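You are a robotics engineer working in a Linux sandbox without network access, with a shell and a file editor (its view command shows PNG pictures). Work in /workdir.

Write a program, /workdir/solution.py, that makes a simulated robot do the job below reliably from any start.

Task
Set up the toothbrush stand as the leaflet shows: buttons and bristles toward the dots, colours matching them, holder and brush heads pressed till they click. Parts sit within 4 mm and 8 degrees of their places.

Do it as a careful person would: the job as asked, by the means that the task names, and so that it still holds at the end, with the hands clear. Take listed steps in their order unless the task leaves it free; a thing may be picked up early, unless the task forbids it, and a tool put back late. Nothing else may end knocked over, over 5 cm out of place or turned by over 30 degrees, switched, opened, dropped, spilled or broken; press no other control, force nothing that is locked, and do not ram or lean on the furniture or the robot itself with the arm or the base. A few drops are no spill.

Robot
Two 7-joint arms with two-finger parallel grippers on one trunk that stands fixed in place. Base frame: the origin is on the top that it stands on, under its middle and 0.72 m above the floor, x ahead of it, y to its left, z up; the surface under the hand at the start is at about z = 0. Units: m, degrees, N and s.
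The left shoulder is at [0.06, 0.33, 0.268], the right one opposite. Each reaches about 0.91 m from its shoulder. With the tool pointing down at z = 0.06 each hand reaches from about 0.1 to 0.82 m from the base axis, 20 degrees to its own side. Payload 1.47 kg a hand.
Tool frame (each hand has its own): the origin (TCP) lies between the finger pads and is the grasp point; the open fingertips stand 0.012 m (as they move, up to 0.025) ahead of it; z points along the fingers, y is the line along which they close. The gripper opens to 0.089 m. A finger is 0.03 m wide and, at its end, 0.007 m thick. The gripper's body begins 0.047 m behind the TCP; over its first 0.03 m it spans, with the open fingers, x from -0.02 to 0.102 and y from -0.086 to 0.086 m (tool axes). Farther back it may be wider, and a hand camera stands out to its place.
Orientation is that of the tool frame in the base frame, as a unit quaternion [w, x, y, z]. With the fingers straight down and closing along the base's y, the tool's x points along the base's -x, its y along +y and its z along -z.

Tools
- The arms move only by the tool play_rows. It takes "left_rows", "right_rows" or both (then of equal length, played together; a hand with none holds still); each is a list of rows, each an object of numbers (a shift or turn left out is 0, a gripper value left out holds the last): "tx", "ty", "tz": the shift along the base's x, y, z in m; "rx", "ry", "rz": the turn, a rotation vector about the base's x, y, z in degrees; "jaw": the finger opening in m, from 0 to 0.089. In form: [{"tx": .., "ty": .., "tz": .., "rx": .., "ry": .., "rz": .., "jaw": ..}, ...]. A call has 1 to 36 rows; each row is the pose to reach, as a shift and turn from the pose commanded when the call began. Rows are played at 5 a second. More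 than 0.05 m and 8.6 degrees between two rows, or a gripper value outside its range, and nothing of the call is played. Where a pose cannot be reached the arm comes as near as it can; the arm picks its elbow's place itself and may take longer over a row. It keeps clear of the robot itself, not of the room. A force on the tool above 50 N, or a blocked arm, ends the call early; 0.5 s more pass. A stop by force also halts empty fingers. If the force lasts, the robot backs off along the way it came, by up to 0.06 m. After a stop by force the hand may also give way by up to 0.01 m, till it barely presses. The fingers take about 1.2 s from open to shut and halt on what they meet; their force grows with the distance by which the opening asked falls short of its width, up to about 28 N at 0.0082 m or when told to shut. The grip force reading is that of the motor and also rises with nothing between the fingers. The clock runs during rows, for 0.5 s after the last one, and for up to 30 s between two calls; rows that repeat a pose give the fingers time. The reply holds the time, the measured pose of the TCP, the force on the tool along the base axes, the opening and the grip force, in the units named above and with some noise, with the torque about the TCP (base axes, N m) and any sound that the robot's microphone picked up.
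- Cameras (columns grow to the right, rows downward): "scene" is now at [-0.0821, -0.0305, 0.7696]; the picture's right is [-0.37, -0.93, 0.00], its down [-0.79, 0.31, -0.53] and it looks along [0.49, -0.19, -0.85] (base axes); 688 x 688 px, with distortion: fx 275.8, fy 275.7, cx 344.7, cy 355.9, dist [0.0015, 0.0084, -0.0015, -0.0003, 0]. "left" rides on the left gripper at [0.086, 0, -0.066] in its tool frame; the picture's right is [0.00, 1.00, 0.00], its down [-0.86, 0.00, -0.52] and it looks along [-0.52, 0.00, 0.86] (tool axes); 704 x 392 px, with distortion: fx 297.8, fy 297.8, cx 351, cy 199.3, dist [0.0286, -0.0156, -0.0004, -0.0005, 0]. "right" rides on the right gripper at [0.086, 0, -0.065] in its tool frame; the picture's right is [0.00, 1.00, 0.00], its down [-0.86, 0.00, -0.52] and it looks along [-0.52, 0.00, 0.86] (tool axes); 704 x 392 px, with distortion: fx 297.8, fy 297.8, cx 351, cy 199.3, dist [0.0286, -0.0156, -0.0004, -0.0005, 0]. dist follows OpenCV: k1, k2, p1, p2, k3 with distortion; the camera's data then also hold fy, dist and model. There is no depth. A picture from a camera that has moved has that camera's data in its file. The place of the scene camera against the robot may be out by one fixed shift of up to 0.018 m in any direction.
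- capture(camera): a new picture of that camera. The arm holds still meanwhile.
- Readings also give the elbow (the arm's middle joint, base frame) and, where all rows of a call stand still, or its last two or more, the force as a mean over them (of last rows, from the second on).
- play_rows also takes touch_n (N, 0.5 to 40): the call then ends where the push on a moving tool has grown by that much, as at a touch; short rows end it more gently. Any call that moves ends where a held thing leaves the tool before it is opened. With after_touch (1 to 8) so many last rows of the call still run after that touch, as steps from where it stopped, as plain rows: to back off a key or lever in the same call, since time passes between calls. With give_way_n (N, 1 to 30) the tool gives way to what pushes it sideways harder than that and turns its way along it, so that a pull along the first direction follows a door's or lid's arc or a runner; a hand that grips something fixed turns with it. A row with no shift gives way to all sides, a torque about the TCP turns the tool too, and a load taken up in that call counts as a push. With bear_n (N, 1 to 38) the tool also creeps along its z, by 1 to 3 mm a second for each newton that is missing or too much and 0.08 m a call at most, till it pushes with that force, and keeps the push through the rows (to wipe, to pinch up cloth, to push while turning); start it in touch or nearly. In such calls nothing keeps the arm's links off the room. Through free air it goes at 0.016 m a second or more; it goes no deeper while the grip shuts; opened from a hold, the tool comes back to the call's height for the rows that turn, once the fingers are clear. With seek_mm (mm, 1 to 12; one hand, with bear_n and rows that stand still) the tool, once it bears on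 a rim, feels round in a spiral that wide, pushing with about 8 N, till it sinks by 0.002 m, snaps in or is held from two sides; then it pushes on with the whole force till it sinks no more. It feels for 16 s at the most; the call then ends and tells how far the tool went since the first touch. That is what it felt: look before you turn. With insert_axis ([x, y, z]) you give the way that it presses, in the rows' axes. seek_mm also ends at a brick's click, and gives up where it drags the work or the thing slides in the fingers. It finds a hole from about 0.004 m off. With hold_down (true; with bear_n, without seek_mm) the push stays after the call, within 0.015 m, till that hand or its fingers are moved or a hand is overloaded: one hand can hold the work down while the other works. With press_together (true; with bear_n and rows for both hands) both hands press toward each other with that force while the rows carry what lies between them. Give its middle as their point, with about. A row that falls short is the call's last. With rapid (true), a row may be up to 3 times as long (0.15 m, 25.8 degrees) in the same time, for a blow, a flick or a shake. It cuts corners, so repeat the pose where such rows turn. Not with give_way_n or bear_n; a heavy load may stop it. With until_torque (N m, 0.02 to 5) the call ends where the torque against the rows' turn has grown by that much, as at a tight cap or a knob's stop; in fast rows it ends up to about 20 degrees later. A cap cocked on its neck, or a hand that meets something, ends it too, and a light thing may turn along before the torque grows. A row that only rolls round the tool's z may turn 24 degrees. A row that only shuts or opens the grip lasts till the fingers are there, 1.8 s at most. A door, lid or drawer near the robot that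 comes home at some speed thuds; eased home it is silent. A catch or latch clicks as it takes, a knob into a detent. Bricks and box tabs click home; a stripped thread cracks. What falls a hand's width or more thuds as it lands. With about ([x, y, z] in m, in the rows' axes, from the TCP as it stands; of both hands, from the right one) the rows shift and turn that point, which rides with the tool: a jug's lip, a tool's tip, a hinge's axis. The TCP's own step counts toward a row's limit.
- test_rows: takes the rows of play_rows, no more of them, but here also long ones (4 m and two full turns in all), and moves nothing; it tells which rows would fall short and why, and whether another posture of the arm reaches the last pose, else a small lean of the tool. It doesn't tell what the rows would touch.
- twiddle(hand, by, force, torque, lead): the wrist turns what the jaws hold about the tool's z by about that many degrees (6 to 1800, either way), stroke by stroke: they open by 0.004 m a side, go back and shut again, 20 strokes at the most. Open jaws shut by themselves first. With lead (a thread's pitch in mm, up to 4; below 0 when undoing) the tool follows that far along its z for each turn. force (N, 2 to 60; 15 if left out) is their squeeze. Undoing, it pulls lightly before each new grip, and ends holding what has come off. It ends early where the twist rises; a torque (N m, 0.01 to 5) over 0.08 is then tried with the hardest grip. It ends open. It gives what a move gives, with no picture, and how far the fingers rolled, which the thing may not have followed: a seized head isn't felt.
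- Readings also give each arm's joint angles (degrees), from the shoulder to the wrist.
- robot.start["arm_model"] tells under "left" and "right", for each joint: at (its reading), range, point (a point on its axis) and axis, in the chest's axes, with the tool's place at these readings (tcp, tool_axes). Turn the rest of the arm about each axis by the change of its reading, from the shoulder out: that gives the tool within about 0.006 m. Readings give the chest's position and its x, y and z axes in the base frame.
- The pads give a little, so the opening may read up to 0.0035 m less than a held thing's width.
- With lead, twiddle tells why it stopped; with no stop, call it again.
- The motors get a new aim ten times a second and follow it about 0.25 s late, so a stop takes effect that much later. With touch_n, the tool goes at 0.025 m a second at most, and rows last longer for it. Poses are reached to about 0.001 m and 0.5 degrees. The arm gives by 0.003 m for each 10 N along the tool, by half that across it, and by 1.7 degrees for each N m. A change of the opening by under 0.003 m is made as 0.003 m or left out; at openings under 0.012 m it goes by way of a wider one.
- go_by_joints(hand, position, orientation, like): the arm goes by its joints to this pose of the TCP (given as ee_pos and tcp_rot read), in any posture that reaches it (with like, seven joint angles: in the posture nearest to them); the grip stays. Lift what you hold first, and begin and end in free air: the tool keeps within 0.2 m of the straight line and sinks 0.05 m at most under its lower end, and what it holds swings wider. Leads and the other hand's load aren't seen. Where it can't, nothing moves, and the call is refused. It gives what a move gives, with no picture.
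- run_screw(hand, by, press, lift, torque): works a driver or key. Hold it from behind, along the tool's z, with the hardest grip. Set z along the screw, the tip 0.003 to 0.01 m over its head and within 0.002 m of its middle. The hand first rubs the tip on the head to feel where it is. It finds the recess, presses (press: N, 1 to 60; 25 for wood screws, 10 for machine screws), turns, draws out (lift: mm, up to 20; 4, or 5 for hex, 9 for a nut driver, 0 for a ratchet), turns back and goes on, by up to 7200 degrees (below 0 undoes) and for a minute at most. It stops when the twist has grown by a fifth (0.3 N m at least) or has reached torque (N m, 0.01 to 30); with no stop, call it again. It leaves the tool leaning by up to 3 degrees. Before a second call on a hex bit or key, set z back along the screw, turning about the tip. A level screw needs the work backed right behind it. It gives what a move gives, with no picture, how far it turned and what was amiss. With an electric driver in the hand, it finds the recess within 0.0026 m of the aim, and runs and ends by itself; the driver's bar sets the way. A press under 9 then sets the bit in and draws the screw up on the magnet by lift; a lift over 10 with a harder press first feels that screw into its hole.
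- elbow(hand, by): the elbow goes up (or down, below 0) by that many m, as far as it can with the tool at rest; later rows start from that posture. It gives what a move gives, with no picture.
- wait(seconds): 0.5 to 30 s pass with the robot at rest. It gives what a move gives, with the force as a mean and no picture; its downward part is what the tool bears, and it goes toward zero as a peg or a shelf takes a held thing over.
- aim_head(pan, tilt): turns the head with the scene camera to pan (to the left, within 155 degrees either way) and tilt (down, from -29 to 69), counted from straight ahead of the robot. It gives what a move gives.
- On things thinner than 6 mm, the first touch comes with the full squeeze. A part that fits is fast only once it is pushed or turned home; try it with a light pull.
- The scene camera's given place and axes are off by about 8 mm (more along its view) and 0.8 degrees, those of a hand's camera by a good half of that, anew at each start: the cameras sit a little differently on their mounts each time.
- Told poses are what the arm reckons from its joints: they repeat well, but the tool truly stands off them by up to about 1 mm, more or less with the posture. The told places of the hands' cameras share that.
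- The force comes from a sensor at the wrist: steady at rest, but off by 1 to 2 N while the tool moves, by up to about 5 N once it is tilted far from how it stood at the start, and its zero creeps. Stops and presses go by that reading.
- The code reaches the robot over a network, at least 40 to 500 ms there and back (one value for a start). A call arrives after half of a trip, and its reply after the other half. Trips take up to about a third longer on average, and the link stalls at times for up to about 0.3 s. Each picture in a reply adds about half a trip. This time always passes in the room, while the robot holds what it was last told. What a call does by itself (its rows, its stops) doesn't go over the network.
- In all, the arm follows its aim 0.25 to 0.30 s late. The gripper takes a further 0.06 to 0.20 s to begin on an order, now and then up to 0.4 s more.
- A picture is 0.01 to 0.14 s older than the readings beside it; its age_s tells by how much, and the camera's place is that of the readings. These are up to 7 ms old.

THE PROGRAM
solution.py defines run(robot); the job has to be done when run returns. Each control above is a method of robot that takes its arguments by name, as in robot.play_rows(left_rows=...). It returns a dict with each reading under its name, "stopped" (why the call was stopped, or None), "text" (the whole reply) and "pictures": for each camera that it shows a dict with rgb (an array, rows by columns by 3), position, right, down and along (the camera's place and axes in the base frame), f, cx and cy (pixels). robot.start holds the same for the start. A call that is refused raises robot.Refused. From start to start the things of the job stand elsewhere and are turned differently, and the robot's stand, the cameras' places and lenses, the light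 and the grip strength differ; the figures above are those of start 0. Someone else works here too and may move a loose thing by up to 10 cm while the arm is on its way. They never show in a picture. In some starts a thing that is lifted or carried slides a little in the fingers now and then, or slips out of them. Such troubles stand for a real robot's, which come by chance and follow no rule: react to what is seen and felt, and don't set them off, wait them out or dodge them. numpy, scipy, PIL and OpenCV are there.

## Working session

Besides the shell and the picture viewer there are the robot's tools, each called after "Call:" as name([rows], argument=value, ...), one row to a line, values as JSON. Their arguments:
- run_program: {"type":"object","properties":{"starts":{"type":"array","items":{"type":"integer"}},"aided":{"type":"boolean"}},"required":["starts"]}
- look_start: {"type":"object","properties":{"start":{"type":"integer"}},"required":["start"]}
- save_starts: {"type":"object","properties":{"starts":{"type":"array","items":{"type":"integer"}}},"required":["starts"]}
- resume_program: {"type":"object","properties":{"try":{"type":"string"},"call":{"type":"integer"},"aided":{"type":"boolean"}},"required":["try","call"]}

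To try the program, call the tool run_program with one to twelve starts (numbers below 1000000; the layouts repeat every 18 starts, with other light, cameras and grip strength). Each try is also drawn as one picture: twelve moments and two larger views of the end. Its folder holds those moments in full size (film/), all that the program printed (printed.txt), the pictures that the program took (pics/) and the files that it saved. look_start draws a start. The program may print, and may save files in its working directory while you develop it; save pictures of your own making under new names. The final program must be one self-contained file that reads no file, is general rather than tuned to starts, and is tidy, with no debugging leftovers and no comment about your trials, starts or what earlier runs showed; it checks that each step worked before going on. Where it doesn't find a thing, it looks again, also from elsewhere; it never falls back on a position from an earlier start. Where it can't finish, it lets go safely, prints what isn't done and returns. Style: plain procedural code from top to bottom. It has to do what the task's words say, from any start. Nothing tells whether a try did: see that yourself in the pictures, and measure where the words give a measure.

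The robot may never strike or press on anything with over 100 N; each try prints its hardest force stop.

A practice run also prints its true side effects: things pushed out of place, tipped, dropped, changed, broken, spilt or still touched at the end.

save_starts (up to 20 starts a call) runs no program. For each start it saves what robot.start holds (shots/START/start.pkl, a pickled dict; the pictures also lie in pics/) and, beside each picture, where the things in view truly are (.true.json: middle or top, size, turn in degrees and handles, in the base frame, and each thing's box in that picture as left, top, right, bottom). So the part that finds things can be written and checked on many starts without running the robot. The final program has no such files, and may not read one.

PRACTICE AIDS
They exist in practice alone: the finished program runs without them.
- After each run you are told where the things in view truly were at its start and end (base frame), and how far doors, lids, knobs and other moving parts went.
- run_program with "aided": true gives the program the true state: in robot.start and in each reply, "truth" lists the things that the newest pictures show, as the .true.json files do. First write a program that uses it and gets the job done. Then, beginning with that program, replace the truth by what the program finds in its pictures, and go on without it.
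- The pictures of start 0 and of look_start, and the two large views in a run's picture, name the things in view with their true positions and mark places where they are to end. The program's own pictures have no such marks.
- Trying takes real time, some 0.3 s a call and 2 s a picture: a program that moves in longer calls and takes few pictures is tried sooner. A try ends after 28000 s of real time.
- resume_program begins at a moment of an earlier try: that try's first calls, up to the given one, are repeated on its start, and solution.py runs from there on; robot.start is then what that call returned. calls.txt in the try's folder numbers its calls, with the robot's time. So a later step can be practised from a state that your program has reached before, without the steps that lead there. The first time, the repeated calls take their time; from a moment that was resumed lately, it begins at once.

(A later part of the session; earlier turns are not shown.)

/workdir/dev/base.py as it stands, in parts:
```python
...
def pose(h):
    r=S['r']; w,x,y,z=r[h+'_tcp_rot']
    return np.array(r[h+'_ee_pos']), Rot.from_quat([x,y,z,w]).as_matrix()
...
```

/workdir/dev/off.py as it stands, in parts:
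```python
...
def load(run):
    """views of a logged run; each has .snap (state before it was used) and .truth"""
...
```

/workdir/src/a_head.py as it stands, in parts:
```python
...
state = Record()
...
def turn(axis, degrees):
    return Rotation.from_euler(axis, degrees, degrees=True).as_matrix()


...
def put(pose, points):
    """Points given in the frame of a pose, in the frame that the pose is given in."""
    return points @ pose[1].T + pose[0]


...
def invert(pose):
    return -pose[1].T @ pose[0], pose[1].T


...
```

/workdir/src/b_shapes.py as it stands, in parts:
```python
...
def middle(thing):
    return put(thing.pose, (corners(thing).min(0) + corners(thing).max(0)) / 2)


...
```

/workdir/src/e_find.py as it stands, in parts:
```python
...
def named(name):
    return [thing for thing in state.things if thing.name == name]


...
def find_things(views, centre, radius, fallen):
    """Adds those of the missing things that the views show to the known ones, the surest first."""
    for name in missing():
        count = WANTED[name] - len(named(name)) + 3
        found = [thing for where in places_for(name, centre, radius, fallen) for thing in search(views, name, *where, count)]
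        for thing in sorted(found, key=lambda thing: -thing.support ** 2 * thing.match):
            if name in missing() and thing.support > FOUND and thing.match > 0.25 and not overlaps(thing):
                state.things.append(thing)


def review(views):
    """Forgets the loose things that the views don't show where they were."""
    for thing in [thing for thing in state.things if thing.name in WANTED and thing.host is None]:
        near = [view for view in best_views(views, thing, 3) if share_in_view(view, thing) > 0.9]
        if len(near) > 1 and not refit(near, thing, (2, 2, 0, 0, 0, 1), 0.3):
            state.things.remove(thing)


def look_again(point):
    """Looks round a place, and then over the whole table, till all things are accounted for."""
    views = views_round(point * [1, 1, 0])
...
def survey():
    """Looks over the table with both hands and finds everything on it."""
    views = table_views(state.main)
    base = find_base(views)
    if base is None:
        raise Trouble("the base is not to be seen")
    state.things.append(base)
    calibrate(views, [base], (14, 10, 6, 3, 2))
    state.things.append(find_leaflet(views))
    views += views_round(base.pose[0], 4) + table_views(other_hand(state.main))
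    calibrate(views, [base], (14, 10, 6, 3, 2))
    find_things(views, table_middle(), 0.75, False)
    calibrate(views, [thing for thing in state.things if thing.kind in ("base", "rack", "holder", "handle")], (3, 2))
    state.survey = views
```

```bash
cd /workdir && cat src/f_job.py; cat dev/wrap.py dev/build.sh dev/lg.sh dev/show.py
```

```text
# ---------------------------------------------------------------- choosing a grasp

ANY_YAW = range(0, 360, 15)

# For each kind of part: the hand's yaws round it with the part's width there, the height of the
# fingertips on it, and the turns that leave it looking the same. Lengths in mm.
GRASPS = {
    "holder": ({0: 46, 180: 46}, 24, [0]),
    "tube": ({0: 11, 180: 11}, 86, [0, 180]),
    "timer": ({yaw: 22.6 for yaw in ANY_YAW}, 52, ANY_YAW),
    "tumbler": ({yaw: 58 for yaw in ANY_YAW}, 54, ANY_YAW),
    "handle": ({0: 23.7, 90: 28.7, 180: 23.7, 270: 28.7}, 82, [0]),
    "ring": ({yaw: 18.2 for yaw in ANY_YAW}, 1.2, ANY_YAW),
    "head": ({90: 10.8, 270: 10.8}, 22, [0]),
    "cover": ({0: 20.1, 90: 16.4, 180: 20.1, 270: 16.4}, 8, [0, 180]),
}
TILTS = (0, 12, -12, 24, -24, 36, -36)
PLAY = 0.014            # by how much the fingers open wider than a part
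SQUEEZE = 0.009         # by how much they are told to shut narrower
HOVER = 0.014           # how far above its seat a part is looked at


def grasp_pose(part, yaw, tilt):
    """The tool's pose in the frame of a part that it holds."""
    widths, height, _ = GRASPS[part.kind]
    slope = (part.pose[1] @ tool(yaw, tilt))[2, 0]
    pad = np.array([np.clip(-0.046 * slope, -0.011, 0.011), 0, fingertip(widths[yaw] / 1000) - 0.004])
    pose = mm(0, 0, height + 4) - tool(yaw, tilt) @ pad, tool(yaw, tilt)
    floor = put(part.pose, corners(part))[:, 2].min()
    sunk = floor + 0.001 - lowest(chain(part.pose, pose), finger_boxes(widths[yaw] / 1000))
    return shifted(pose, UP @ part.pose[1] * max(sunk, 0))


def standoff(part, pose):
    """How far above a grasp the fingers are clear of the part."""
    return max(put(part.pose, corners(part))[:, 2].max() + 0.012 - lowest(pose, finger_boxes(0.03)), 0.03)


def strain(hand, pose):
    """How awkward a pose is for the arm; infinite where it is out of the question."""
    wrist, (_, bearing, _, twist, _) = wrist_offset(hand, pose), to_polar(hand, pose)
    outward, across, up = turn("z", -bearing) @ wrist
    stretch, fold = np.linalg.norm(wrist), np.linalg.norm([max(outward - 0.05, 0), across / 2, up])
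    if stretch > REACH or fold < 0.13 or outward < 0.08 or not 22 < twist < 338:
        return np.inf
    return (abs(twist - 180) / 160) ** 4 + 40 * max(0.18 - fold, 0) + 25 * max(stretch - 0.67, 0)


def crowding(points, pose, width):
    """How tight it is for the hand to come down to a pose; infinite where there is no room."""
    points, bulk = points[np.linalg.norm(points[:, :2] - pose[0][:2], axis=1) < 0.3], hand_bulk(width + PLAY)
    if lowest(pose, BODY_BOXES) < 0.006:
        return np.inf
    room = 0.05
    for lift in np.arange(0, 0.26, 0.025):
        points = points[points[:, 2] > lowest(pose, bulk[0][1]) + lift - 0.012]
        room = min(room, clearance(points, shifted(pose, UP * lift), bulk))
        if room < 0.0025:
            return np.inf
    return 3 * max(1 - room / 0.012, 0) ** 2


def options(hand, part, goals):
    """The ways in which a hand could take a part and set it at one of the goals, the best first."""
    points, widths = obstacles(part), GRASPS[part.kind][0]
    found, costs = [], {}

    def cost_at(pose, width):
        key = tuple(np.r_[pose[0], pose[1].ravel()].round(4))
        if key not in costs:
            costs[key] = strain(hand, pose) + strain(hand, shifted(pose, UP * 0.04)) / 10
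            costs[key] += crowding(points, pose, width / 1000) if costs[key] < np.inf else 0
        return costs[key]

    for tilt in TILTS:
        if sum(plan.cost < abs(tilt) / 10 for plan in found) > 20:
            break
        for yaw, width in widths.items():
            grasp = grasp_pose(part, yaw, tilt)
            pick = chain(part.pose, grasp)
            first = cost_at(pick, width) + abs(tilt) / 10 + 2 * part.failures.count((hand, yaw, tilt))
            for goal in goals if first < np.inf else []:
                put_at = chain(goal, grasp)
                spin = abs(to_polar(hand, put_at)[3] - to_polar(hand, pick)[3])
                cost = first + cost_at(put_at, width) + spin / 360
                if cost < np.inf:
                    found.append(Record(cost=cost, hand=hand, part=part, yaw=yaw, tilt=tilt, width=width / 1000,
                                        goal=goal, pick=pick, place=put_at))
    return sorted(found, key=lambda plan: plan.cost)


def first_that_works(plans, lift):
    """The first of the plans that the robot says it can follow; lift is the height of the approach to the goal."""
    failed = []
    for plan in plans:
        if len(failed) >= 12:
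            break
        if any(angle_between(plan.pick[1], other.pick[1]) + angle_between(plan.place[1], other.place[1]) < 20
               and other.tilt == plan.tilt and other.part is plan.part for other in failed):
            continue
        use(plan.hand)
        above = shifted(plan.pick, UP * standoff(plan.part, plan.pick))
        bulk = hand_bulk(plan.width) + load_bulk(plan.part, chain(invert(plan.pick), plan.part.pose))
        there = route_from_here(plan.hand, above, plan.width + PLAY)
        onward = there and route(plan.hand, above, shifted(plan.place, UP * lift), bulk, obstacles(plan.part))
        if onward and reachable(plan.hand, there[::3] + [above, plan.pick] + onward[::2] + [plan.place]):
            return plan
        failed.append(plan)
    return None


def seat_pose(seat):
    return chain(seat.host.part.pose, (seat.mouth - UP * seat.depth, LEVEL))


def seat_goals(seat):
    return [chain(seat_pose(seat), (np.zeros(3), turn("z", yaw))) for yaw in GRASPS[seat.name.split()[-1]][2]]


def loose(name):
    return [thing for thing in named(name) if thing.host is None]


def plan_for(seat):
    """The best way to take a loose part straight to its seat."""
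    for hand in (state.main, other_hand(state.main)):
        plans = [plan for part in loose(seat.name) for plan in options(hand, part, seat_goals(seat))]
        plan = first_that_works(sorted(plans, key=lambda plan: plan.cost), seat.depth + HOVER)
        if plan:
            return plan
    return None


# ---------------------------------------------------------------- taking and setting down

ROUND_ABOUT = [mm(0, 0, 0), mm(4, 0, 0), mm(-4, 0, 0), mm(0, 4, 0), mm(0, -4, 0)]
SEARCH_STEPS = [(0, 0), (0, 0), (1.3, 0), (-1.3, 0), (0, 1.3), (0, -1.3), (2.5, 0), (-2.5, 0)]


def gripping(hand):
    return state.held is not None and opening(hand) > state.squeeze + 0.002


def take(plan):
    hand, part = plan.hand, plan.part
    part.failures.append((hand, plan.yaw, plan.tilt))
    travel(hand, shifted(plan.pick, UP * standoff(part, plan.pick)), plan.width + PLAY)
    yaw_slack = 0 if part.kind in ("handle", "head") else 5
    if not refit([look(hand)], part, (4, 4, 0.2, 0, 0, yaw_slack), FOUND, ROUND_ABOUT):
        state.things.remove(part)
        raise Trouble("the %s is not where it was" % part.name)
    pick = chain(part.pose, grasp_pose(part, plan.yaw, plan.tilt))
    move(hand, shifted(pick, UP * standoff(part, pick)))
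    if not move(hand, pick, 0.005, touch_n=5) and distance(reading(hand)[0], pick[0]) > 0.002:
        raise Trouble("the fingers met something above the %s" % part.name)
    state.squeeze = plan.width - SQUEEZE
    set_jaw(hand, state.squeeze)
    if abs(opening(hand) + 0.001 - plan.width) > 0.004:
        raise Trouble("the fingers missed the %s" % part.name)
    grip = chain(invert(reading(hand)), part.pose)
    state.held, state.grip = part, (grip[0] * [1, 0, 1], grip[1])
    rise(hand, 0.03, 0.006)
    see_grip(look(hand))


def see_grip(view):
    """Measures how the held part sits between the fingers."""
    part = state.held
    if not gripping(view.hand):
        raise Trouble("the %s slipped out of the fingers" % part.name)
    trials = []
    for sag, slack, doubt in ((0, (0.3, 0.3, 0.3, 0.1, 0.15, 0.1), 0), (0.002, (2, 0.3, 4, 0.3, 5, 0.3), 0.12),
                              (0.007, (2, 0.3, 4, 0.3, 5, 0.3), 0.15)):
        part.pose = shifted(chain(view.tool, state.grip), -UP * sag)
        trials.append((fit([view], part, slack, (8, 4, 2, 2) if sag else (3, 2, 2), view.tool[1]) - doubt, part.pose))
    part.pose = max(trials, key=lambda trial: trial[0])[1]
    state.grip = chain(invert(view.tool), part.pose)


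def release(hand):
    part = state.held
    set_jaw(hand, opening(hand) + PLAY)
    state.held = None
    rise(hand, standoff(part, reading(hand)))


def line_up(hand, goal):
    """Comes down to a pose, and makes up for the arm's own error by its reading."""
    aim = goal
    for _ in range(3):
        play(hand, line(state.aim[hand], shifted(aim, UP * 0.008), 0.004))
        if not move(hand, aim, 0.003, touch_n=4):
            return
        miss = (goal[0] - reading(hand)[0]) * [1, 1, 0]
        if np.linalg.norm(miss) < 0.00045:
            return
        if _ < 2:
            aim = shifted(aim, miss * 0.8)


def lower(hand, home, force):
    """Lowers the hand till it is held up with this force; gives how far above home it ends."""
    for _ in range(2):
        before = reading(hand)[0][2]
        goal = np.r_[state.aim[hand][0][:2], home[0][2] - 0.002 - 0.0004 * force], state.aim[hand][1]
        move(hand, goal, 0.0015, touch_n=force)
        if reading(hand)[0][2] < home[0][2] + 0.001 or reading(hand)[0][2] > before - 0.001:
            break
    return reading(hand)[0][2] - home[0][2]


def insert(plan, seat):
    hand, part, base = plan.hand, plan.part, named("base")[0]
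    turned = chain(invert(seat_pose(seat)), plan.goal)
    if len(GRASPS[part.kind][2]) > 2:
        turned = turned[0], turn("z", heading((seat_pose(seat)[1].T @ plan.place[1] @ state.grip[1])[:, 0]))

    def home():
        return chain(chain(seat_pose(seat), turned), invert(state.grip))

    travel(hand, shifted(home(), UP * (seat.depth + HOVER + 0.02)))
    for across in SEARCH_STEPS:
        move(hand, shifted(home(), UP * (seat.depth + HOVER)), 0.005, touch_n=4)
        view = look(hand)
        see_grip(view)
        if not refit([view], base, (1.5, 1.5, 0.5, 0.1, 0.1, 0.3), 0.3, ROUND_ABOUT[:1]):
            raise Trouble("the base is not where it was")
        for handle in named("handle"):
            if seat.host.part in [handle] + riders(handle):
                refit([view], handle, (0.5, 0.5, 0.1, 0.15, 0.15, 0), 0.2)
        line_up(hand, shifted(home(), home()[1] @ mm(*across, 0) * [1, 1, 0] + UP * (seat.depth + 0.002)))
        left = lower(hand, home(), 5)
        if left < seat.depth - 0.0035:
            break
    else:
        raise Trouble("the %s doesn't go into its seat" % part.name)
    state.heard = ""
    for force in (22, 30, 38) if seat.clicks else ():
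        if "snap" not in state.heard:
            lower(hand, home(), force)
    part.pose = chain(seat_pose(seat), turned)
    release(hand)
    if not refit([look(hand)], part, (0.5, 0.5, 1, 0.3, 0.3, 0), 0.25) or seat.clicks and "snap" not in state.heard:
        raise Trouble("the %s is not home" % part.name)
    seat.part, part.host = part, seat.host.part


def recover():
    """Frees the hand after a mishap and finds out how things stand."""
    hand = state.hand
    where = reading(hand)[0]
    if gripping(hand):
        raise Trouble("cannot set down yet")
    if state.held:
        state.things.remove(state.held)
    state.held = None
    set_jaw(hand, opening(hand) + PLAY)
    rise(hand, 0.06)
    look_again(where)


def fill(seat):
    for _ in range(4):
        try:
            if not loose(seat.name):
                look_again(np.r_[table_middle(), 0])
            plan = plan_for(seat)
            if plan is None:
                print("no plan for the", seat.name)
                return
            take(plan)
            insert(plan, seat)
            return
        except Trouble as trouble:
            print(trouble)
            recover()


def all_seats():
    """The places to be filled, in the leaflet's order: each has its mouth (mm) on its host, and its depth."""
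    def seat(name, host, mouth, depth, clicks=False):
        return Record(name=name, host=host, mouth=mm(*mouth), depth=depth / 1000, clicks=clicks, part=None)

    base = Record(part=named("base")[0])
    holder = seat("holder", base, (50, 31, 26), 14, True)
    seats = [holder, seat("timer", holder, (28, 0, 36), 28), seat("tube", holder, (-22, 0, 36), 22),
             seat("tumbler", base, (-78, 31, 26), 10)]
    handles = [seat("handle", base, (x, -28, 26), 18) for x in DOTS.values()]
    rings = [seat(colour + " ring", handle, (0, 0, 140), 25) for colour, handle in zip(DOTS, handles)]
    heads = [seat("head", handle, (0, 0, 140), 17, True) for handle in handles]
    covers = [seat(colour + " cover", head, (0, -3.5, 68), 24) for colour, head in zip(DOTS, heads)]
    return seats + handles + rings + heads + covers


def begin(robot):
    state.robot, state.reply, state.heard = robot, robot.start, ""
    state.aim = {hand: reading(hand) for hand in HANDS}
    state.mount = {hand: CAMERA for hand in HANDS}
    state.tables = {hand: [] for hand in HANDS}
    state.white = {hand: np.full(3, 200, np.float32) for hand in HANDS}
    state.main = state.hand = "left" if robot.start["head pan, tilt"][0] > 0 else "right"
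    state.held = state.grip = None
    state.things = [new_thing("post", STANDING)]
    state.things += [new_thing("pedestal", (SHOULDER[hand] * [1, 1, 0], LEVEL)) for hand in HANDS]


def run(robot):
    begin(robot)
    survey()
    for seat in all_seats():
        if seat.host.part:
            fill(seat)
    views_round(named("base")[0].pose[0] + UP * 0.1)
    park(state.main)

# ======== development logging (never part of the final file) ========
import pickle as _pk, time as _tm, traceback as _tb, copy as _cp, os as _os
np.set_printoptions(precision=1,suppress=True,linewidth=200)
_LOG=open('log.txt','w'); _D=Record(calls=0,n=0,quiet=0,t=0)
def log(*a): print(f"[{_D.calls} {_D.t:.0f}s]",*a,file=_LOG,flush=True)
def _ps(p):
    z=p[1][:,2]; return f"{p[0]*1000} y{heading(p[1][:,0]):.1f} t{np.degrees(np.arccos(min(1,abs(z[2])))):.1f}"
def _delta(a,b,axes): return f"d{(b[0]-a[0])@axes*1000} r{Rotation.from_matrix(b[1]@a[1].T).as_rotvec(degrees=True)@axes}"
class _Robot:
    def __init__(s,r): s._r=r; s.start=r.start; s.Refused=r.Refused
    def __getattr__(s,name):
        def call(**k):
            _D.calls+=1
            try: r=getattr(s._r,name)(**k)
            except s.Refused as e: log('REFUSED',name,e); raise
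            _D.t=r.get('time_s',_D.t)
            if name=='test_rows':
                if 'fall short' in r['text']: log('  test',r['text'][r['text'].find('('):][:150])
            elif name=='capture': _D.truth=r.get('truth')
            else:
                h='left' if 'left_rows' in k or k.get('hand')=='left' else 'right'; rows=k.get(h+'_rows',[{}])
                extra={q:v for q,v in r.items() if not q.startswith(('left_','right_','chest','head pan','left joints','right joints','stopped in')) and q not in('stopped','text','time_s','pictures','truth')}
                log(f"  {h[0]} n{len(rows)}",{q:v for q,v in k.items() if 'rows' not in q and q!='insert_axis'} or '',np.array(r[h+'_ee_pos'])*1000,'F',r[h+'_ft_force'],f"jaw {r[h+'_opening']*1000:.1f}/{r[h+'_finger_force']}",np.round(r[h+'_joint angles']).astype(int) if len(rows)>12 and len(k)==1 else '',(r['stopped'] or '').replace('the commanded pose now lies on the row\'s line, as far along as the tool got','').replace('the force on the tool changed by as much as was asked','touch'),extra or '')
            return r
        return call
def _snap():
    return dict(things=[dict(t.__dict__,shape=None,host=None if t.host is None else state.things.index(t.host)) for t in state.things],mount=dict(state.mount),white=dict(state.white),main=state.main,grip=state.grip,held=None if state.held is None else state.things.index(state.held))
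_look=look
def look(hand):
    v=_look(hand); v.id=_D.calls
    with open('views.pkl','ab') as f: _pk.dump((dict(v.__dict__,rgb=None,free=None),_snap(),_D.truth),f)
    log('  look',hand); return v
_fit=fit
def fit(views,thing,slack,reaches=(6,3,2),axes=None):
    a=thing.pose; s=_fit(views,thing,slack,reaches,axes)
    if views and not _D.quiet: log(f"    fit {thing.name} s{s:.2f}",_delta(a,thing.pose,views[0].tool[1]),'at',_ps(thing.pose))
    return s
def _wrap(name,before=None,after=None,quiet=0):
    if name not in globals(): return
    f=globals()[name]
    def g(*a,**k):
        if before: before(*a,**k)
        _D.quiet+=quiet; t=_tm.process_time()
        try: r=f(*a,**k)
        except Trouble as e:
            if not getattr(e,'said',0): e.said=1; log('TROUBLE in',name,':',e)
            raise
        finally: _D.quiet-=quiet
        _D.cpu=_tm.process_time()-t
        if after: after(r,*a,**k)
        return r
    globals()[name]=g
_wrap("find_base",quiet=1); _wrap("find_leaflet",quiet=1)
_wrap('search',after=lambda r,v,name,rest,*a:any(t.support>.3 for t in r) and log('  search',name,_ps(rest),f"cpu{_D.cpu:.1f}",*[f"{t.match:.2f}/{t.support:.2f}{(t.pose[0][:2]*1000).round()}" for t in r[:6] if t.support>.25]),quiet=1)
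_wrap('survey',after=lambda r:[log('  have',t.name,_ps(t.pose)) for t in state.things[3:]]+[log('mount',*[state.mount[h][0]*1000 for h in HANDS])])
_wrap('first_that_works',after=lambda r,plans,*a:log('PLAN',plans and plans[0].part.name,len(plans),r and f"{r.hand} yaw{r.yaw} tilt{r.tilt} cost{r.cost:.1f} pick{to_polar(r.hand,r.pick)*[100,1,100,1,1]} place{to_polar(r.hand,r.place)*[100,1,100,1,1]}"))
_wrap('travel'); _wrap('take',before=lambda p,*a:log('TAKE',p.part.name,_ps(p.part.pose))); _wrap('insert',before=lambda p,*a:log('INSERT',p.part.name),after=lambda r,p,*a:log('SET',p.part.name,_ps(chain(invert(named('base')[0].pose),p.part.pose))))
_wrap('line_up',before=lambda h,g,*a:log('  goal',g[0]*1000),after=lambda r,h,g,*a:log('  lined',_delta(g,reading(h),g[1])))
_wrap('lower',after=lambda r,h,g,f:log(f'  LOWER {f}N left {r*1000:.1f} side',(reading(h)[0]-g[0])[:2]*1000,state.heard))
_wrap('see_grip',before=lambda v:setattr(_D,'g',state.grip),after=lambda r,v:log('  GRIP',_delta(_D.g,state.grip,LEVEL)))
_wrap('recover',before=lambda:log('RECOVER')); _wrap('look_again',after=lambda r,p:log('LOOKED missing',missing()))
_wrap('review',quiet=1,after=lambda r,v:log('  review: missing',missing()))
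_wrap('find_things',after=lambda r,*a:log('  found; missing',missing()))
_run=run
def run(robot):
    try: _run(_Robot(robot))
    except Exception: log(_tb.format_exc()); print(_tb.format_exc()[-300:])
    log('END')
#!/bin/bash
# build.sh dev  -> solution.py with logging ; build.sh final -> clean solution.py
cd /workdir; cat src/*.py > solution.py
[ "$1" = dev ] && cat dev/wrap.py >> solution.py
[ -n "$2" ] && cat $2 >> solution.py
python -c "import ast;ast.parse(open('solution.py').read())" && wc -l solution.py
#!/bin/bash
# lg.sh run from-pattern to-pattern [grep filter]
awk "/$2/{f=1} f{print} f&&/$3/{exit}" /workdir/runs/$1/log.txt | grep -v ' look ' | sed "s/{'stopped in row[^}]*}//; s/stopped in row \([0-9]*\) (\w* hand)/stop\1/; s/  */ /g; s/\[ /[/g; s/{'touch_n': /t{/" | grep -E "${4:-.}" | cut -c1-${5:-170}
"""show.py run id[:names] ... : draws fitted outlines (state after the fits = next snapshot when asked by +) """
import sys; sys.path.insert(0,'/workdir/dev')
from off import *
V=load(sys.argv[1]); ims=[]
scale=float(os.environ.get('S',2)); box=[int(x) for x in os.environ.get('B','200,0,504,392').split(',')]
for a in sys.argv[2:]:
    k=[v.id for v in V].index(int(a.rstrip('+r'))); v=V[k]
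    restore(V[min(k+1,len(V)-1)].snap if a.endswith('+') else v.snap)
    if state.held and v.snap['held'] is not None: state.held.pose=chain(v.tool,state.grip)
    near=[t for t in state.things[3:] if distance(t.pose[0][:2],v.tool[0][:2])<.06 or t.name=='base'] if not a.endswith('r') else []
    im=draw(v,near,scale,False)[::-1,::-1]; im=np.ascontiguousarray(im[int(box[1]*scale):int(box[3]*scale),int(box[0]*scale):int(box[2]*scale)][::-1,::-1])
    cv2.putText(im,a,(5,20),0,.7,(0,255,255),2); ims.append(im)
pack(ims,'/workdir/tmp/a.png',int(os.environ.get('W',1640)))
```

```bash
cd /workdir && cat dev/off.py; cat tmp/t2.py; ls tmp | head -50; df -h . | tail -1
```

```text
"""offline helpers: load src modules in one namespace, build views from recorded runs"""
import sys,glob,pickle,os
os.environ['OMP_NUM_THREADS']='1'
sys.path.insert(0,'/workdir/dev')
from data import shots,alltruth,RUNS
import numpy as np
for f in sorted(glob.glob('/workdir/src/*.py')): exec(compile(open(f).read(),f,'exec'))
if 'state' not in globals(): state=Record()

def reset():
    state.things=[]
    state.mount={h:CAMERA for h in('left','right')}; state.tables={h:[] for h in('left','right')}; state.white={h:np.full(3,200,np.float32) for h in('left','right')}
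def oldviews(run):
    reset(); S=shots(run); V=[]
    for s in S:
        if s['cam']=='scene': continue
        v=new_view(s['cam'],s['pic'],s['r'][s['cam']+'_ee_pos'],s['r'][s['cam']+'_opening']); v.tag=s['tag']; V.append(v)
    return V,alltruth(S)
def draw(view,items,scale=3,crop=True,pad=25,reach=2):
    im=cv2.resize(view.rgb[:,:,::-1],None,fx=scale,fy=scale,interpolation=cv2.INTER_CUBIC); allp=[]
    for thing in items:
        for piece,rim,spots,normals in outlines(view,thing,in_the_way(view,thing)):
            m,wt=find_edges(view,piece,spots,normals,reach); allp.append(spots)
            for s,n,d,k in zip(spots,normals,m,wt):
                cv2.circle(im,tuple(np.round((s+.5)*scale-.5).astype(int)),1,(0,255,0) if k>.5 and abs(d)<1 else (0,0,255),-1)
    if crop and allp:
        a=np.vstack(allp); lo=np.maximum(a.min(0)-pad,0)*scale; hi=(a.max(0)+pad)*scale
        im=im[int(lo[1]):int(hi[1]),int(lo[0]):int(hi[0])]
    return np.ascontiguousarray(im[::-1,::-1])
def pack(ims,out,width=1600):
    rows=[];cur=[];w=0
    for i in ims:
        i=i[:,:width]
        if w+i.shape[1]>width and cur: rows.append(cur);cur=[];w=0
        cur.append(i);w+=i.shape[1]+2
    rows.append(cur); H=sum(max(i.shape[0] for i in r)+2 for r in rows); M=np.zeros((H,width,3),np.uint8); y=0
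    for r in rows:
        x=0
        for i in r: M[y:y+i.shape[0],x:x+i.shape[1]]=i; x+=i.shape[1]+2
        y+=max(i.shape[0] for i in r)+2
    cv2.imwrite(out,M)
def tpose(t): return np.r_[t['centre'][:2],0.],turn('z',t['yaw'])
np.set_printoptions(precision=4,suppress=True,linewidth=200)
def fitparams(make,p0,obs,free=None,reaches=(5,3,2,2,1.5),sig=3.0):
    """make(params)-> list of (shape,pose) per obs group"""
    keys=[k for k in p0 if free is None or k in free]; p=dict(p0)
    for reach in reaches:
        J=[];M=[];Wt=[]
        base=make(p); pert=[make({**p,k:p[k]+0.1}) for k in keys]
        for g,views in enumerate(obs):
            shape,pose=base[g]; th=Record(shape=shape,pose=pose)
            for v in views:
                for piece,rim,spots,normals in outlines(v,th,in_the_way(v,th)):
                    m,wt=find_edges(v,piece,spots,normals,reach); i=[q is piece for q in shape].index(True)
                    sup=lambda sh,po:(project(v,put(po,sh[i].points))@normals.T).max(0)
                    s0=sup(shape,pose)
                    J.append(np.array([(sup(*q[g])-s0)/0.1 for q in pert]).T);M.append(m);Wt.append(wt)
        J,M,Wt=np.vstack(J),np.concatenate(M),np.concatenate(Wt)
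        st=robust_step(J,M,Wt,np.full(len(keys),sig),np.array([p0[k]-p[k] for k in keys]),reach/2.5)
        for k,s in zip(keys,st): p[k]+=s
    print({k:round(float(p[k]),2) for k in keys},'support',round(float(np.mean(Wt*(abs(M-J@st)<1))),2),'med',round(float(np.median(abs(M-J@st)[Wt>.5])),2))
    return p
def P(p,k=''): return np.array([p[k+'x']/1000,p[k+'y']/1000,p.get(k+'z',0)/1000]),turn('z',p.get(k+'yaw',0))
def TH(shape,pose): return Record(shape=shape,pose=pose)
def ray(v,px):
    d=np.array([(px[0]-v.cx)/v.fx,(px[1]-v.cy)/v.fy,1]); c=camera_pose(v); return c[0],c[1]@d/np.linalg.norm(d)
def triang(rays):
    A=sum(np.eye(3)-np.outer(d,d) for o,d in rays); b=sum((np.eye(3)-np.outer(d,d))@o for o,d in rays); return np.linalg.solve(A,b)
def hulls(v,things,scale=1):
    im=cv2.resize(v.rgb[:,:,::-1],None,fx=scale,fy=scale)
    for t in things:
        for pc in solids(t.shape):
            P3=put(t.pose,pc.points); loc=put(invert(camera_pose(v)),P3)
            if (loc[:,2]>.02).all(): cv2.polylines(im,[cv2.convexHull((project(v,P3)*scale).astype(np.int32))],True,(0,255,0),1)
            else:
                for q in project(v,P3[loc[:,2]>.02])*scale: cv2.circle(im,(int(q[0]),int(q[1])),1,(0,0,255),-1)
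    return np.ascontiguousarray(im[::-1,::-1])

def load(run):
    """views of a logged run; each has .snap (state before it was used) and .truth"""
    d=f'/workdir/runs/{run}'; V=[]; f=open(d+'/views.pkl','rb')
    fs=sorted(glob.glob(d+'/pics/*.png')); fs=[x for x in fs if not os.path.basename(x).startswith('000_')]
    while True:
        try: v,s,t=pickle.load(f)
        except EOFError: break
        v=Record(**v); v.snap=s; v.truth=t; V.append(v)
    assert len(fs)>=len(V),(len(fs),len(V))
    reset(); state.mount=dict(V[-1].snap['mount']); state.white=dict(V[-1].snap['white']); state.main=V[-1].snap['main']
    for v,x in zip(V,fs):
        assert x.endswith(v.hand+'.png'); v.file=x; v.rgb=cv2.imread(x)[:,:,::-1].copy(); mask_fingers(v)
    return V
def restore(s):
    state.things=[Record(**dict(t,shape=SHAPES[t['name']])) for t in s['things']]
    for t in state.things: t.host=None if getattr(t,'host',None) is None else state.things[t.host]; t.failures=[]
    state.mount=dict(s['mount']); state.white=dict(s['white']); state.main=s['main']; state.grip=s['grip']
    state.held=None if s['held'] is None else state.things[s['held']]
def truths(V):
    T=[]
    for v in V:
        t=v.truth or []
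        for x in (t['things'] if isinstance(t,dict) else t):
            if not any(y['name']==x['name'] and np.linalg.norm(np.subtract(y['centre'],x['centre']))<0.005 for y in T): T.append(x)
    return T
def ps(p): return f"{np.round(p[0]*1000,1)} y{heading(p[1][:,0]):.1f} t{np.degrees(np.arccos(min(1,abs(p[1][2,2])))):.1f}"
import sys,time; sys.path.insert(0,'dev')
from off import *
V=load('013_start1')[:15]; restore(V[7].snap)
base=find_base(V[:8]); state.things.append(base)
calibrate(V[:8],[base],(14,10,6,3,2))
state.things.append(find_leaflet(V[:8]))
calibrate(V,[base],(14,10,6,3,2))
t=time.time(); find_things(V,table_middle(),.75,False); print(time.time()-t,missing())
for t in state.things[5:]: print(t.name,ps(t.pose),round(t.support,2),round(t.match,2))
for n in SIDES:
    n={'ring':'red ring','cover':'red cover'}.get(n,n); print(n,[(np.round(p[0]*1000),np.round(p[1][2],2)) for p in fallen_poses(n)])
for s in all_seats()[:8]:
    if s.host.part:
        t=time.time(); o=[options('left',p,seat_goals(s)) for p in loose(s.name)]; print(s.name,[len(x) for x in o],round(time.time()-t,1))
a.png
b.png
bench.py
c9.py
c_vision_old.py
cal8.pkl
det.py
det20.pkl
det21.pkl
det23.pkl
det26.pkl
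fs.py
log.txt
m0.png
m1.png
o1
o1.txt
o2
o2.txt
s1.pkl
t.py
t1.py
t2.py
t3.py
t4.py
/dev/vda        252G  1.7G   80G   3% /
```

```bash
cd /workdir && ls shots | head -30; ls shots/0 shots/0/pics 2>/dev/null; python - <<'E'
import json,glob
for f in sorted(glob.glob('shots/0/pics/*.true.json'))[:1]:
    d=json.load(open(f)); 
    T=d['things'] if isinstance(d,dict) else d
    for t in T: print({k:v for k,v in t.items() if k!='box'})
E
```

```text
0
1
10
11
12
13
14
15
16
17
2
3
4
5
6
7
8
9
shots/0:
pics
start.pkl

shots/0/pics:
000_left.json
000_left.png
000_left.true.json
000_right.json
000_right.png
000_right.true.json
000_scene.json
000_scene.png
000_scene.true.json
{'name': 'toothbrush base', 'centre': [0.264, -0.261, 0.013], 'size': [0.25, 0.132, 0.026], 'yaw': 45.0, 'tilt': 0, 'foot_top_z': [0.0, 0.026]}
{'name': 'toothbrush handle', 'centre': [0.425, -0.28, 0.07], 'size': [0.029, 0.024, 0.14], 'yaw': -43.0, 'tilt': 0, 'foot_top_z': [0.0, 0.14]}
{'name': 'colour ring', 'centre': [0.128, -0.12, 0.004], 'size': [0.018, 0.018, 0.008], 'yaw': -154.0, 'tilt': 0, 'foot_top_z': [0.0, 0.008]}
{'name': 'bristle cover', 'centre': [0.342, 0.106, 0.013], 'size': [0.017, 0.021, 0.026], 'yaw': -66.0, 'tilt': 0, 'foot_top_z': [0.0, 0.026]}
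{'name': 'toothbrush handle', 'centre': [0.418, -0.448, 0.07], 'size': [0.029, 0.024, 0.14], 'yaw': -51.0, 'tilt': 0, 'foot_top_z': [0.0, 0.14]}
{'name': 'colour ring', 'centre': [0.075, -0.146, 0.004], 'size': [0.018, 0.018, 0.008], 'yaw': 169.0, 'tilt': 0, 'foot_top_z': [0.0, 0.008]}
{'name': 'bristle cover', 'centre': [0.409, -0.14, 0.013], 'size': [0.017, 0.021, 0.026], 'yaw': -44.0, 'tilt': 0, 'foot_top_z': [0.0, 0.026]}
{'name': 'toothbrush handle', 'centre': [0.64, -0.343, 0.07], 'size': [0.029, 0.024, 0.14], 'yaw': -13.0, 'tilt': 0, 'foot_top_z': [0.0, 0.14]}
{'name': 'colour ring', 'centre': [0.173, -0.152, 0.004], 'size': [0.018, 0.018, 0.008], 'yaw': -30.0, 'tilt': 0, 'foot_top_z': [0.0, 0.008]}
{'name': 'bristle cover', 'centre': [0.142, 0.115, 0.013], 'size': [0.017, 0.021, 0.026], 'yaw': 174.0, 'tilt': 0, 'foot_top_z': [0.0, 0.026]}
{'name': 'toothbrush handle', 'centre': [0.608, -0.434, 0.07], 'size': [0.029, 0.024, 0.14], 'yaw': -40.0, 'tilt': 0, 'foot_top_z': [0.0, 0.14]}
{'name': 'colour ring', 'centre': [0.356, -0.083, 0.004], 'size': [0.018, 0.018, 0.008], 'yaw': -17.0, 'tilt': 0, 'foot_top_z': [0.0, 0.008]}
{'name': 'bristle cover', 'centre': [0.49, -0.197, 0.013], 'size': [0.017, 0.021, 0.026], 'yaw': 122.0, 'tilt': 0, 'foot_top_z': [0.0, 0.026]}
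{'name': 'tooth tumbler', 'centre': [0.5, -0.342, 0.038], 'size': [0.058, 0.058, 0.075], 'yaw': 130.0, 'tilt': 0, 'foot_top_z': [0.0, 0.075]}
{'name': 'mint paste tube', 'centre': [0.701, -0.389, 0.056], 'size': [0.041, 0.029, 0.112], 'yaw': -174.0, 'tilt': 0, 'foot_top_z': [0.0, 0.112]}
{'name': 'sand timer', 'centre': [0.347, -0.525, 0.038], 'size': [0.023, 0.023, 0.075], 'yaw': 142.0, 'tilt': 0, 'foot_top_z': [0.0, 0.075]}
```

View /workdir/start0/pics/000_right.png

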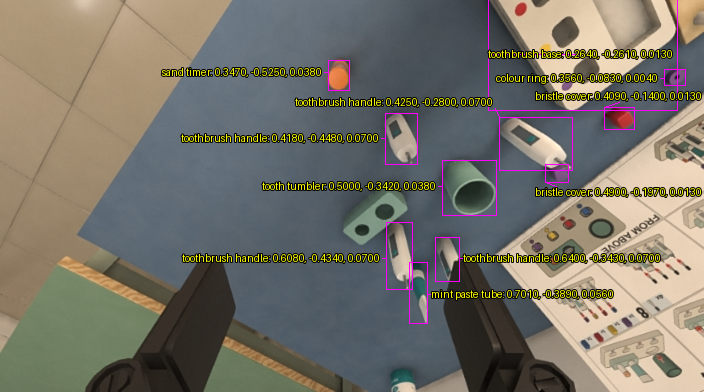

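```bash
cd /workdir && python - <<'E'
import re
s=open('src/e_find.py').read()
s=s.replace('''                state.things.append(thing)


def review''','''                state.things.append(thing)


def square_heads():
    """The heads stand in a row along one side of their rack, with the bristles toward its middle."""
    for rack in named("rack"):
        for head in named("head"):
            x, y, z = put(invert(rack.pose), head.pose[0])
            if abs(x) < 0.095 and abs(abs(y) - 0.03) < 0.004 and abs(z - 0.008) < 0.003 and head.pose[1][2, 2] > 0.99:
                head.pose = head.pose[0], rack.pose[1] @ turn("z", 0 if y > 0 else 180)


def review''')
s=s.replace('''(3, 2))
    state.survey = views''','''(3, 2))
    square_heads()
    state.survey = views''')
open('src/e_find.py','w').write(s)
E
dev/build.sh dev
```

```text
1340 solution.py
```

Call:
run_program(starts=[1,14,9,13], aided=true)

```text
start 1: the program ran to its end; ended at 896 s after 503 calls; force stops 0; side effects: none; picture: runs/014_start1/film.png
truly, at the start (base frame, m): toothbrush base middle [0.366, 0.19, 0.013], turned 44.0 degrees; toothbrush handle middle [0.27, 0.059, 0.07], turned -139.0 degrees; colour ring middle [0.643, 0.55, 0.004], turned 117.0 degrees; bristle cover middle [0.377, 0.577, 0.013], turned -36.0 degrees; toothbrush handle middle [0.201, 0.05, 0.07], turned -117.0 degrees; colour ring middle [0.494, 0.421, 0.004], turned -151.0 degrees; bristle cover middle [0.47, 0.46, 0.013], turned -129.0 degrees; toothbrush handle middle [0.169, -0.03, 0.07], turned -99.0 degrees; colour ring middle [0.662, 0.328, 0.004], turned 179.0 degrees; bristle cover middle [0.509, 0.644, 0.013], turned 129.0 degrees; toothbrush handle middle [0.11, 0.018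, 0.07], turned -107.0 degrees; colour ring middle [0.616, 0.444, 0.012], turned 70.0 degrees; bristle cover middle [0.723, 0.322, 0.013], turned -82.0 degrees; tooth tumbler middle [0.313, 0.349, 0.038], turned -134.0 degrees; mint paste tube middle [0.249, -0.033, 0.056], turned 47.0 degrees; sand timer middle [0.288, -0.081, 0.038], turned 97.0 degrees
truly, at the end (base frame, m): toothbrush base middle [0.366, 0.19, 0.013], turned 44.0 degrees; toothbrush handle middle [0.448, 0.231, 0.078], turned 43.0 degrees; colour ring middle [0.323, 0.109, 0.127], turned 68.0 degrees; bristle cover middle [0.326, 0.107, 0.188], turned -137.0 degrees; toothbrush handle middle [0.406, 0.19, 0.078], turned 43.0 degrees; colour ring middle [0.365, 0.15, 0.127], turned 154.0 degrees; bristle cover middle [0.368, 0.148, 0.188], turned -137.0 degrees; toothbrush handle middle [0.323, 0.11, 0.078], turned 44.0 degrees; colour ring middle [0.407, 0.191, 0.127], turned 157.0 degrees; bristle cover middle [0.41, 0.188, 0.188], turned 43.0 degrees; toothbrush handle middle [0.365, 0.15, 0.078], turned 44.0 degrees; colour ring middle [0.616, 0.444, 0.012], turned 71.0 degrees; bristle cover middle [0.451, 0.228, 0.187], turned -137.0 degrees; tooth tumbler middle [0.289, 0.158, 0.054], turned -180.0 degrees; mint paste tube middle [0.365, 0.232, 0.082], turned 43.0 degrees; sand timer middle [0.401, 0.266, 0.058], turned -176.0 degrees
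no plan for the purple ring

start 14: the program ran to its end; ended at 944 s after 545 calls; force stops 0; side effects: none; picture: runs/014_start14/film.png
truly, at the start (base frame, m): toothbrush base middle [0.368, -0.261, 0.013], turned -40.0 degrees; toothbrush handle middle [0.477, -0.405, 0.07], turned -28.0 degrees; colour ring middle [0.11, -0.102, 0.004], turned 125.0 degrees; bristle cover middle [0.464, -0.17, 0.013], turned 159.0 degrees; toothbrush handle middle [0.526, -0.484, 0.07], turned -89.0 degrees; colour ring middle [0.17, -0.144, 0.004], turned -120.0 degrees; bristle cover middle [0.274, -0.318, 0.013], turned 129.0 degrees; toothbrush handle middle [0.592, -0.439, 0.07], turned -20.0 degrees; colour ring middle [0.295, 0.03, 0.004], turned -177.0 degrees; bristle cover middle [0.018, -0.094, 0.013], turned 136.0 degrees; toothbrush handle middle [0.466, -0.51, 0.07], turned -12.0 degrees; colour ring middle [0.229, 0.06, 0.004], turned -124.0 degrees; bristle cover middle [0.172, 0.114, 0.013], turned 11.0 degrees; tooth tumbler middle [0.543, -0.349, 0.038], turned -59.0 degrees; mint paste tube middle [0.673, -0.527, 0.056], turned 139.0 degrees; sand timer middle [0.681, -0.441, 0.038], turned 104.0 degrees
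truly, at the end (base frame, m): toothbrush base middle [0.367, -0.261, 0.013], turned -40.0 degrees; toothbrush handle middle [0.327, -0.264, 0.078], turned -40.0 degrees; colour ring middle [0.282, -0.226, 0.127], turned 72.0 degrees; bristle cover middle [0.281, -0.229, 0.188], turned 139.0 degrees; toothbrush handle middle [0.283, -0.226, 0.078], turned -41.0 degrees; colour ring middle [0.327, -0.265, 0.127], turned -161.0 degrees; bristle cover middle [0.325, -0.267, 0.188], turned 140.0 degrees; toothbrush handle middle [0.372, -0.301, 0.078], turned -40.0 degrees; colour ring middle [0.372, -0.301, 0.127], turned 125.0 degrees; bristle cover middle [0.369, -0.304, 0.188], turned 140.0 degrees; toothbrush handle middle [0.416, -0.339, 0.078], turned -38.0 degrees; colour ring middle [0.415, -0.338, 0.127], turned 163.0 degrees; bristle cover middle [0.413, -0.341, 0.188], turned -40.0 degrees; tooth tumbler middle [0.328, -0.186, 0.054], turned -25.0 degrees; mint paste tube middle [0.41, -0.256, 0.082], turned 140.0 degrees; sand timer middle [0.447, -0.287, 0.058], turned 114.0 degrees
the holder slipped out of the fingers
the tumbler is not where it was

start 9: the program ran to its end; ended at 934 s after 535 calls; force stops 0; side effects: none; picture: runs/014_start9/film.png
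truly, at the start (base frame, m): toothbrush base middle [0.388, 0.254, 0.013], turned -135.0 degrees; toothbrush handle middle [0.29, 0.075, 0.07], turned -147.0 degrees; colour ring middle [0.717, 0.407, 0.004], turned -125.0 degrees; bristle cover middle [0.704, 0.513, 0.013], turned 169.0 degrees; toothbrush handle middle [0.232, 0.117, 0.07], turned -133.0 degrees; colour ring middle [0.644, 0.38, 0.004], turned -36.0 degrees; bristle cover middle [0.489, 0.54, 0.013], turned -103.0 degrees; toothbrush handle middle [0.278, -0.028, 0.07], turned -153.0 degrees; colour ring middle [0.272, 0.507, 0.004], turned -126.0 degrees; bristle cover middle [0.301, 0.42, 0.013], turned -37.0 degrees; toothbrush handle middle [0.073, 0.035, 0.07], turned -165.0 degrees; colour ring middle [0.557, 0.623, 0.004], turned -88.0 degrees; bristle cover middle [0.379, 0.592, 0.013], turned -156.0 degrees; tooth tumbler middle [0.162, 0.144, 0.038], turned -76.0 degrees; mint paste tube middle [0.201, -0.032, 0.056], turned 122.0 degrees; sand timer middle [0.198, 0.271, 0.038], turned -48.0 degrees
truly, at the end (base frame, m): toothbrush base middle [0.388, 0.254, 0.013], turned -135.0 degrees; toothbrush handle middle [0.43, 0.335, 0.078], turned -135.0 degrees; colour ring middle [0.43, 0.335, 0.127], turned -132.0 degrees; bristle cover middle [0.428, 0.337, 0.188], turned 45.0 degrees; toothbrush handle middle [0.389, 0.294, 0.078], turned -134.0 degrees; colour ring middle [0.389, 0.294, 0.127], turned 41.0 degrees; bristle cover middle [0.388, 0.296, 0.188], turned -135.0 degrees; toothbrush handle middle [0.307, 0.212, 0.078], turned 46.0 degrees; colour ring middle [0.349, 0.253, 0.127], turned -170.0 degrees; bristle cover middle [0.346, 0.255, 0.188], turned -134.0 degrees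; toothbrush handle middle [0.348, 0.253, 0.078], turned -135.0 degrees; colour ring middle [0.307, 0.212, 0.127], turned -131.0 degrees; bristle cover middle [0.306, 0.214, 0.188], turned -135.0 degrees; tooth tumbler middle [0.466, 0.287, 0.054], turned -19.0 degrees; mint paste tube middle [0.391, 0.213, 0.082], turned -135.0 degrees; sand timer middle [0.356, 0.176, 0.058], turned -50.0 degrees
the yellow ring is not where it was
the fingers met something above the yellow ring
the fingers met something above the yellow ring

start 13: the program ran to its end; ended at 921 s after 504 calls; force stops 0; side effects: none; picture: runs/014_start13/film.png
truly, at the start (base frame, m): toothbrush base middle [0.3, -0.195, 0.013], turned -45.0 degrees; toothbrush handle middle [0.444, -0.306, 0.07], turned -36.0 degrees; colour ring middle [0.214, -0.257, 0.004], turned -57.0 degrees; bristle cover middle [0.25, 0.157, 0.013], turned -137.0 degrees; toothbrush handle middle [0.543, -0.309, 0.07], turned -72.0 degrees; colour ring middle [0.073, -0.148, 0.004], turned 171.0 degrees; bristle cover middle [0.281, -0.041, 0.013], turned -112.0 degrees; toothbrush handle middle [0.513, -0.401, 0.07], turned -64.0 degrees; colour ring middle [0.109, 0.229, 0.004], turned -78.0 degrees; bristle cover middle [0.034, 0.109, 0.013], turned -25.0 degrees; toothbrush handle middle [0.513, -0.484, 0.07], turned -25.0 degrees; colour ring middle [0.124, -0.018, 0.012], turned -169.0 degrees; bristle cover middle [0.133, -0.195, 0.013], turned 5.0 degrees; tooth tumbler middle [0.274, -0.365, 0.038], turned -117.0 degrees; mint paste tube middle [0.589, -0.441, 0.056], turned 164.0 degrees; sand timer middle [0.604, -0.313, 0.038], turned 46.0 degrees
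truly, at the end (base frame, m): toothbrush base middle [0.3, -0.195, 0.013], turned -45.0 degrees; toothbrush handle middle [0.301, -0.235, 0.078], turned -45.0 degrees; colour ring middle [0.176, -0.21, 0.004], turned -56.0 degrees; bristle cover middle [0.216, -0.155, 0.187], turned 136.0 degrees; toothbrush handle middle [0.219, -0.152, 0.078], turned -45.0 degrees; colour ring middle [0.26, -0.194, 0.127], turned 56.0 degrees; bristle cover middle [0.281, -0.041, 0.013], turned -112.0 degrees; toothbrush handle middle [0.26, -0.194, 0.078], turned -45.0 degrees; colour ring middle [0.301, -0.235, 0.127], turned -158.0 degrees; bristle cover middle [0.299, -0.237, 0.188], turned -43.0 degrees; toothbrush handle middle [0.342, -0.276, 0.078], turned -45.0 degrees; colour ring middle [0.124, -0.019, 0.012], turned -169.0 degrees; bristle cover middle [0.34, -0.278, 0.187], turned -45.0 degrees; tooth tumbler middle [0.268, -0.117, 0.054], turned -56.0 degrees; mint paste tube middle [0.343, -0.193, 0.083], turned 134.0 degrees; sand timer middle [0.379, -0.228, 0.058], turned 54.0 degrees
the blue ring is not where it was
no plan for the blue ring
no plan for the purple ring
no plan for the red cover
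```

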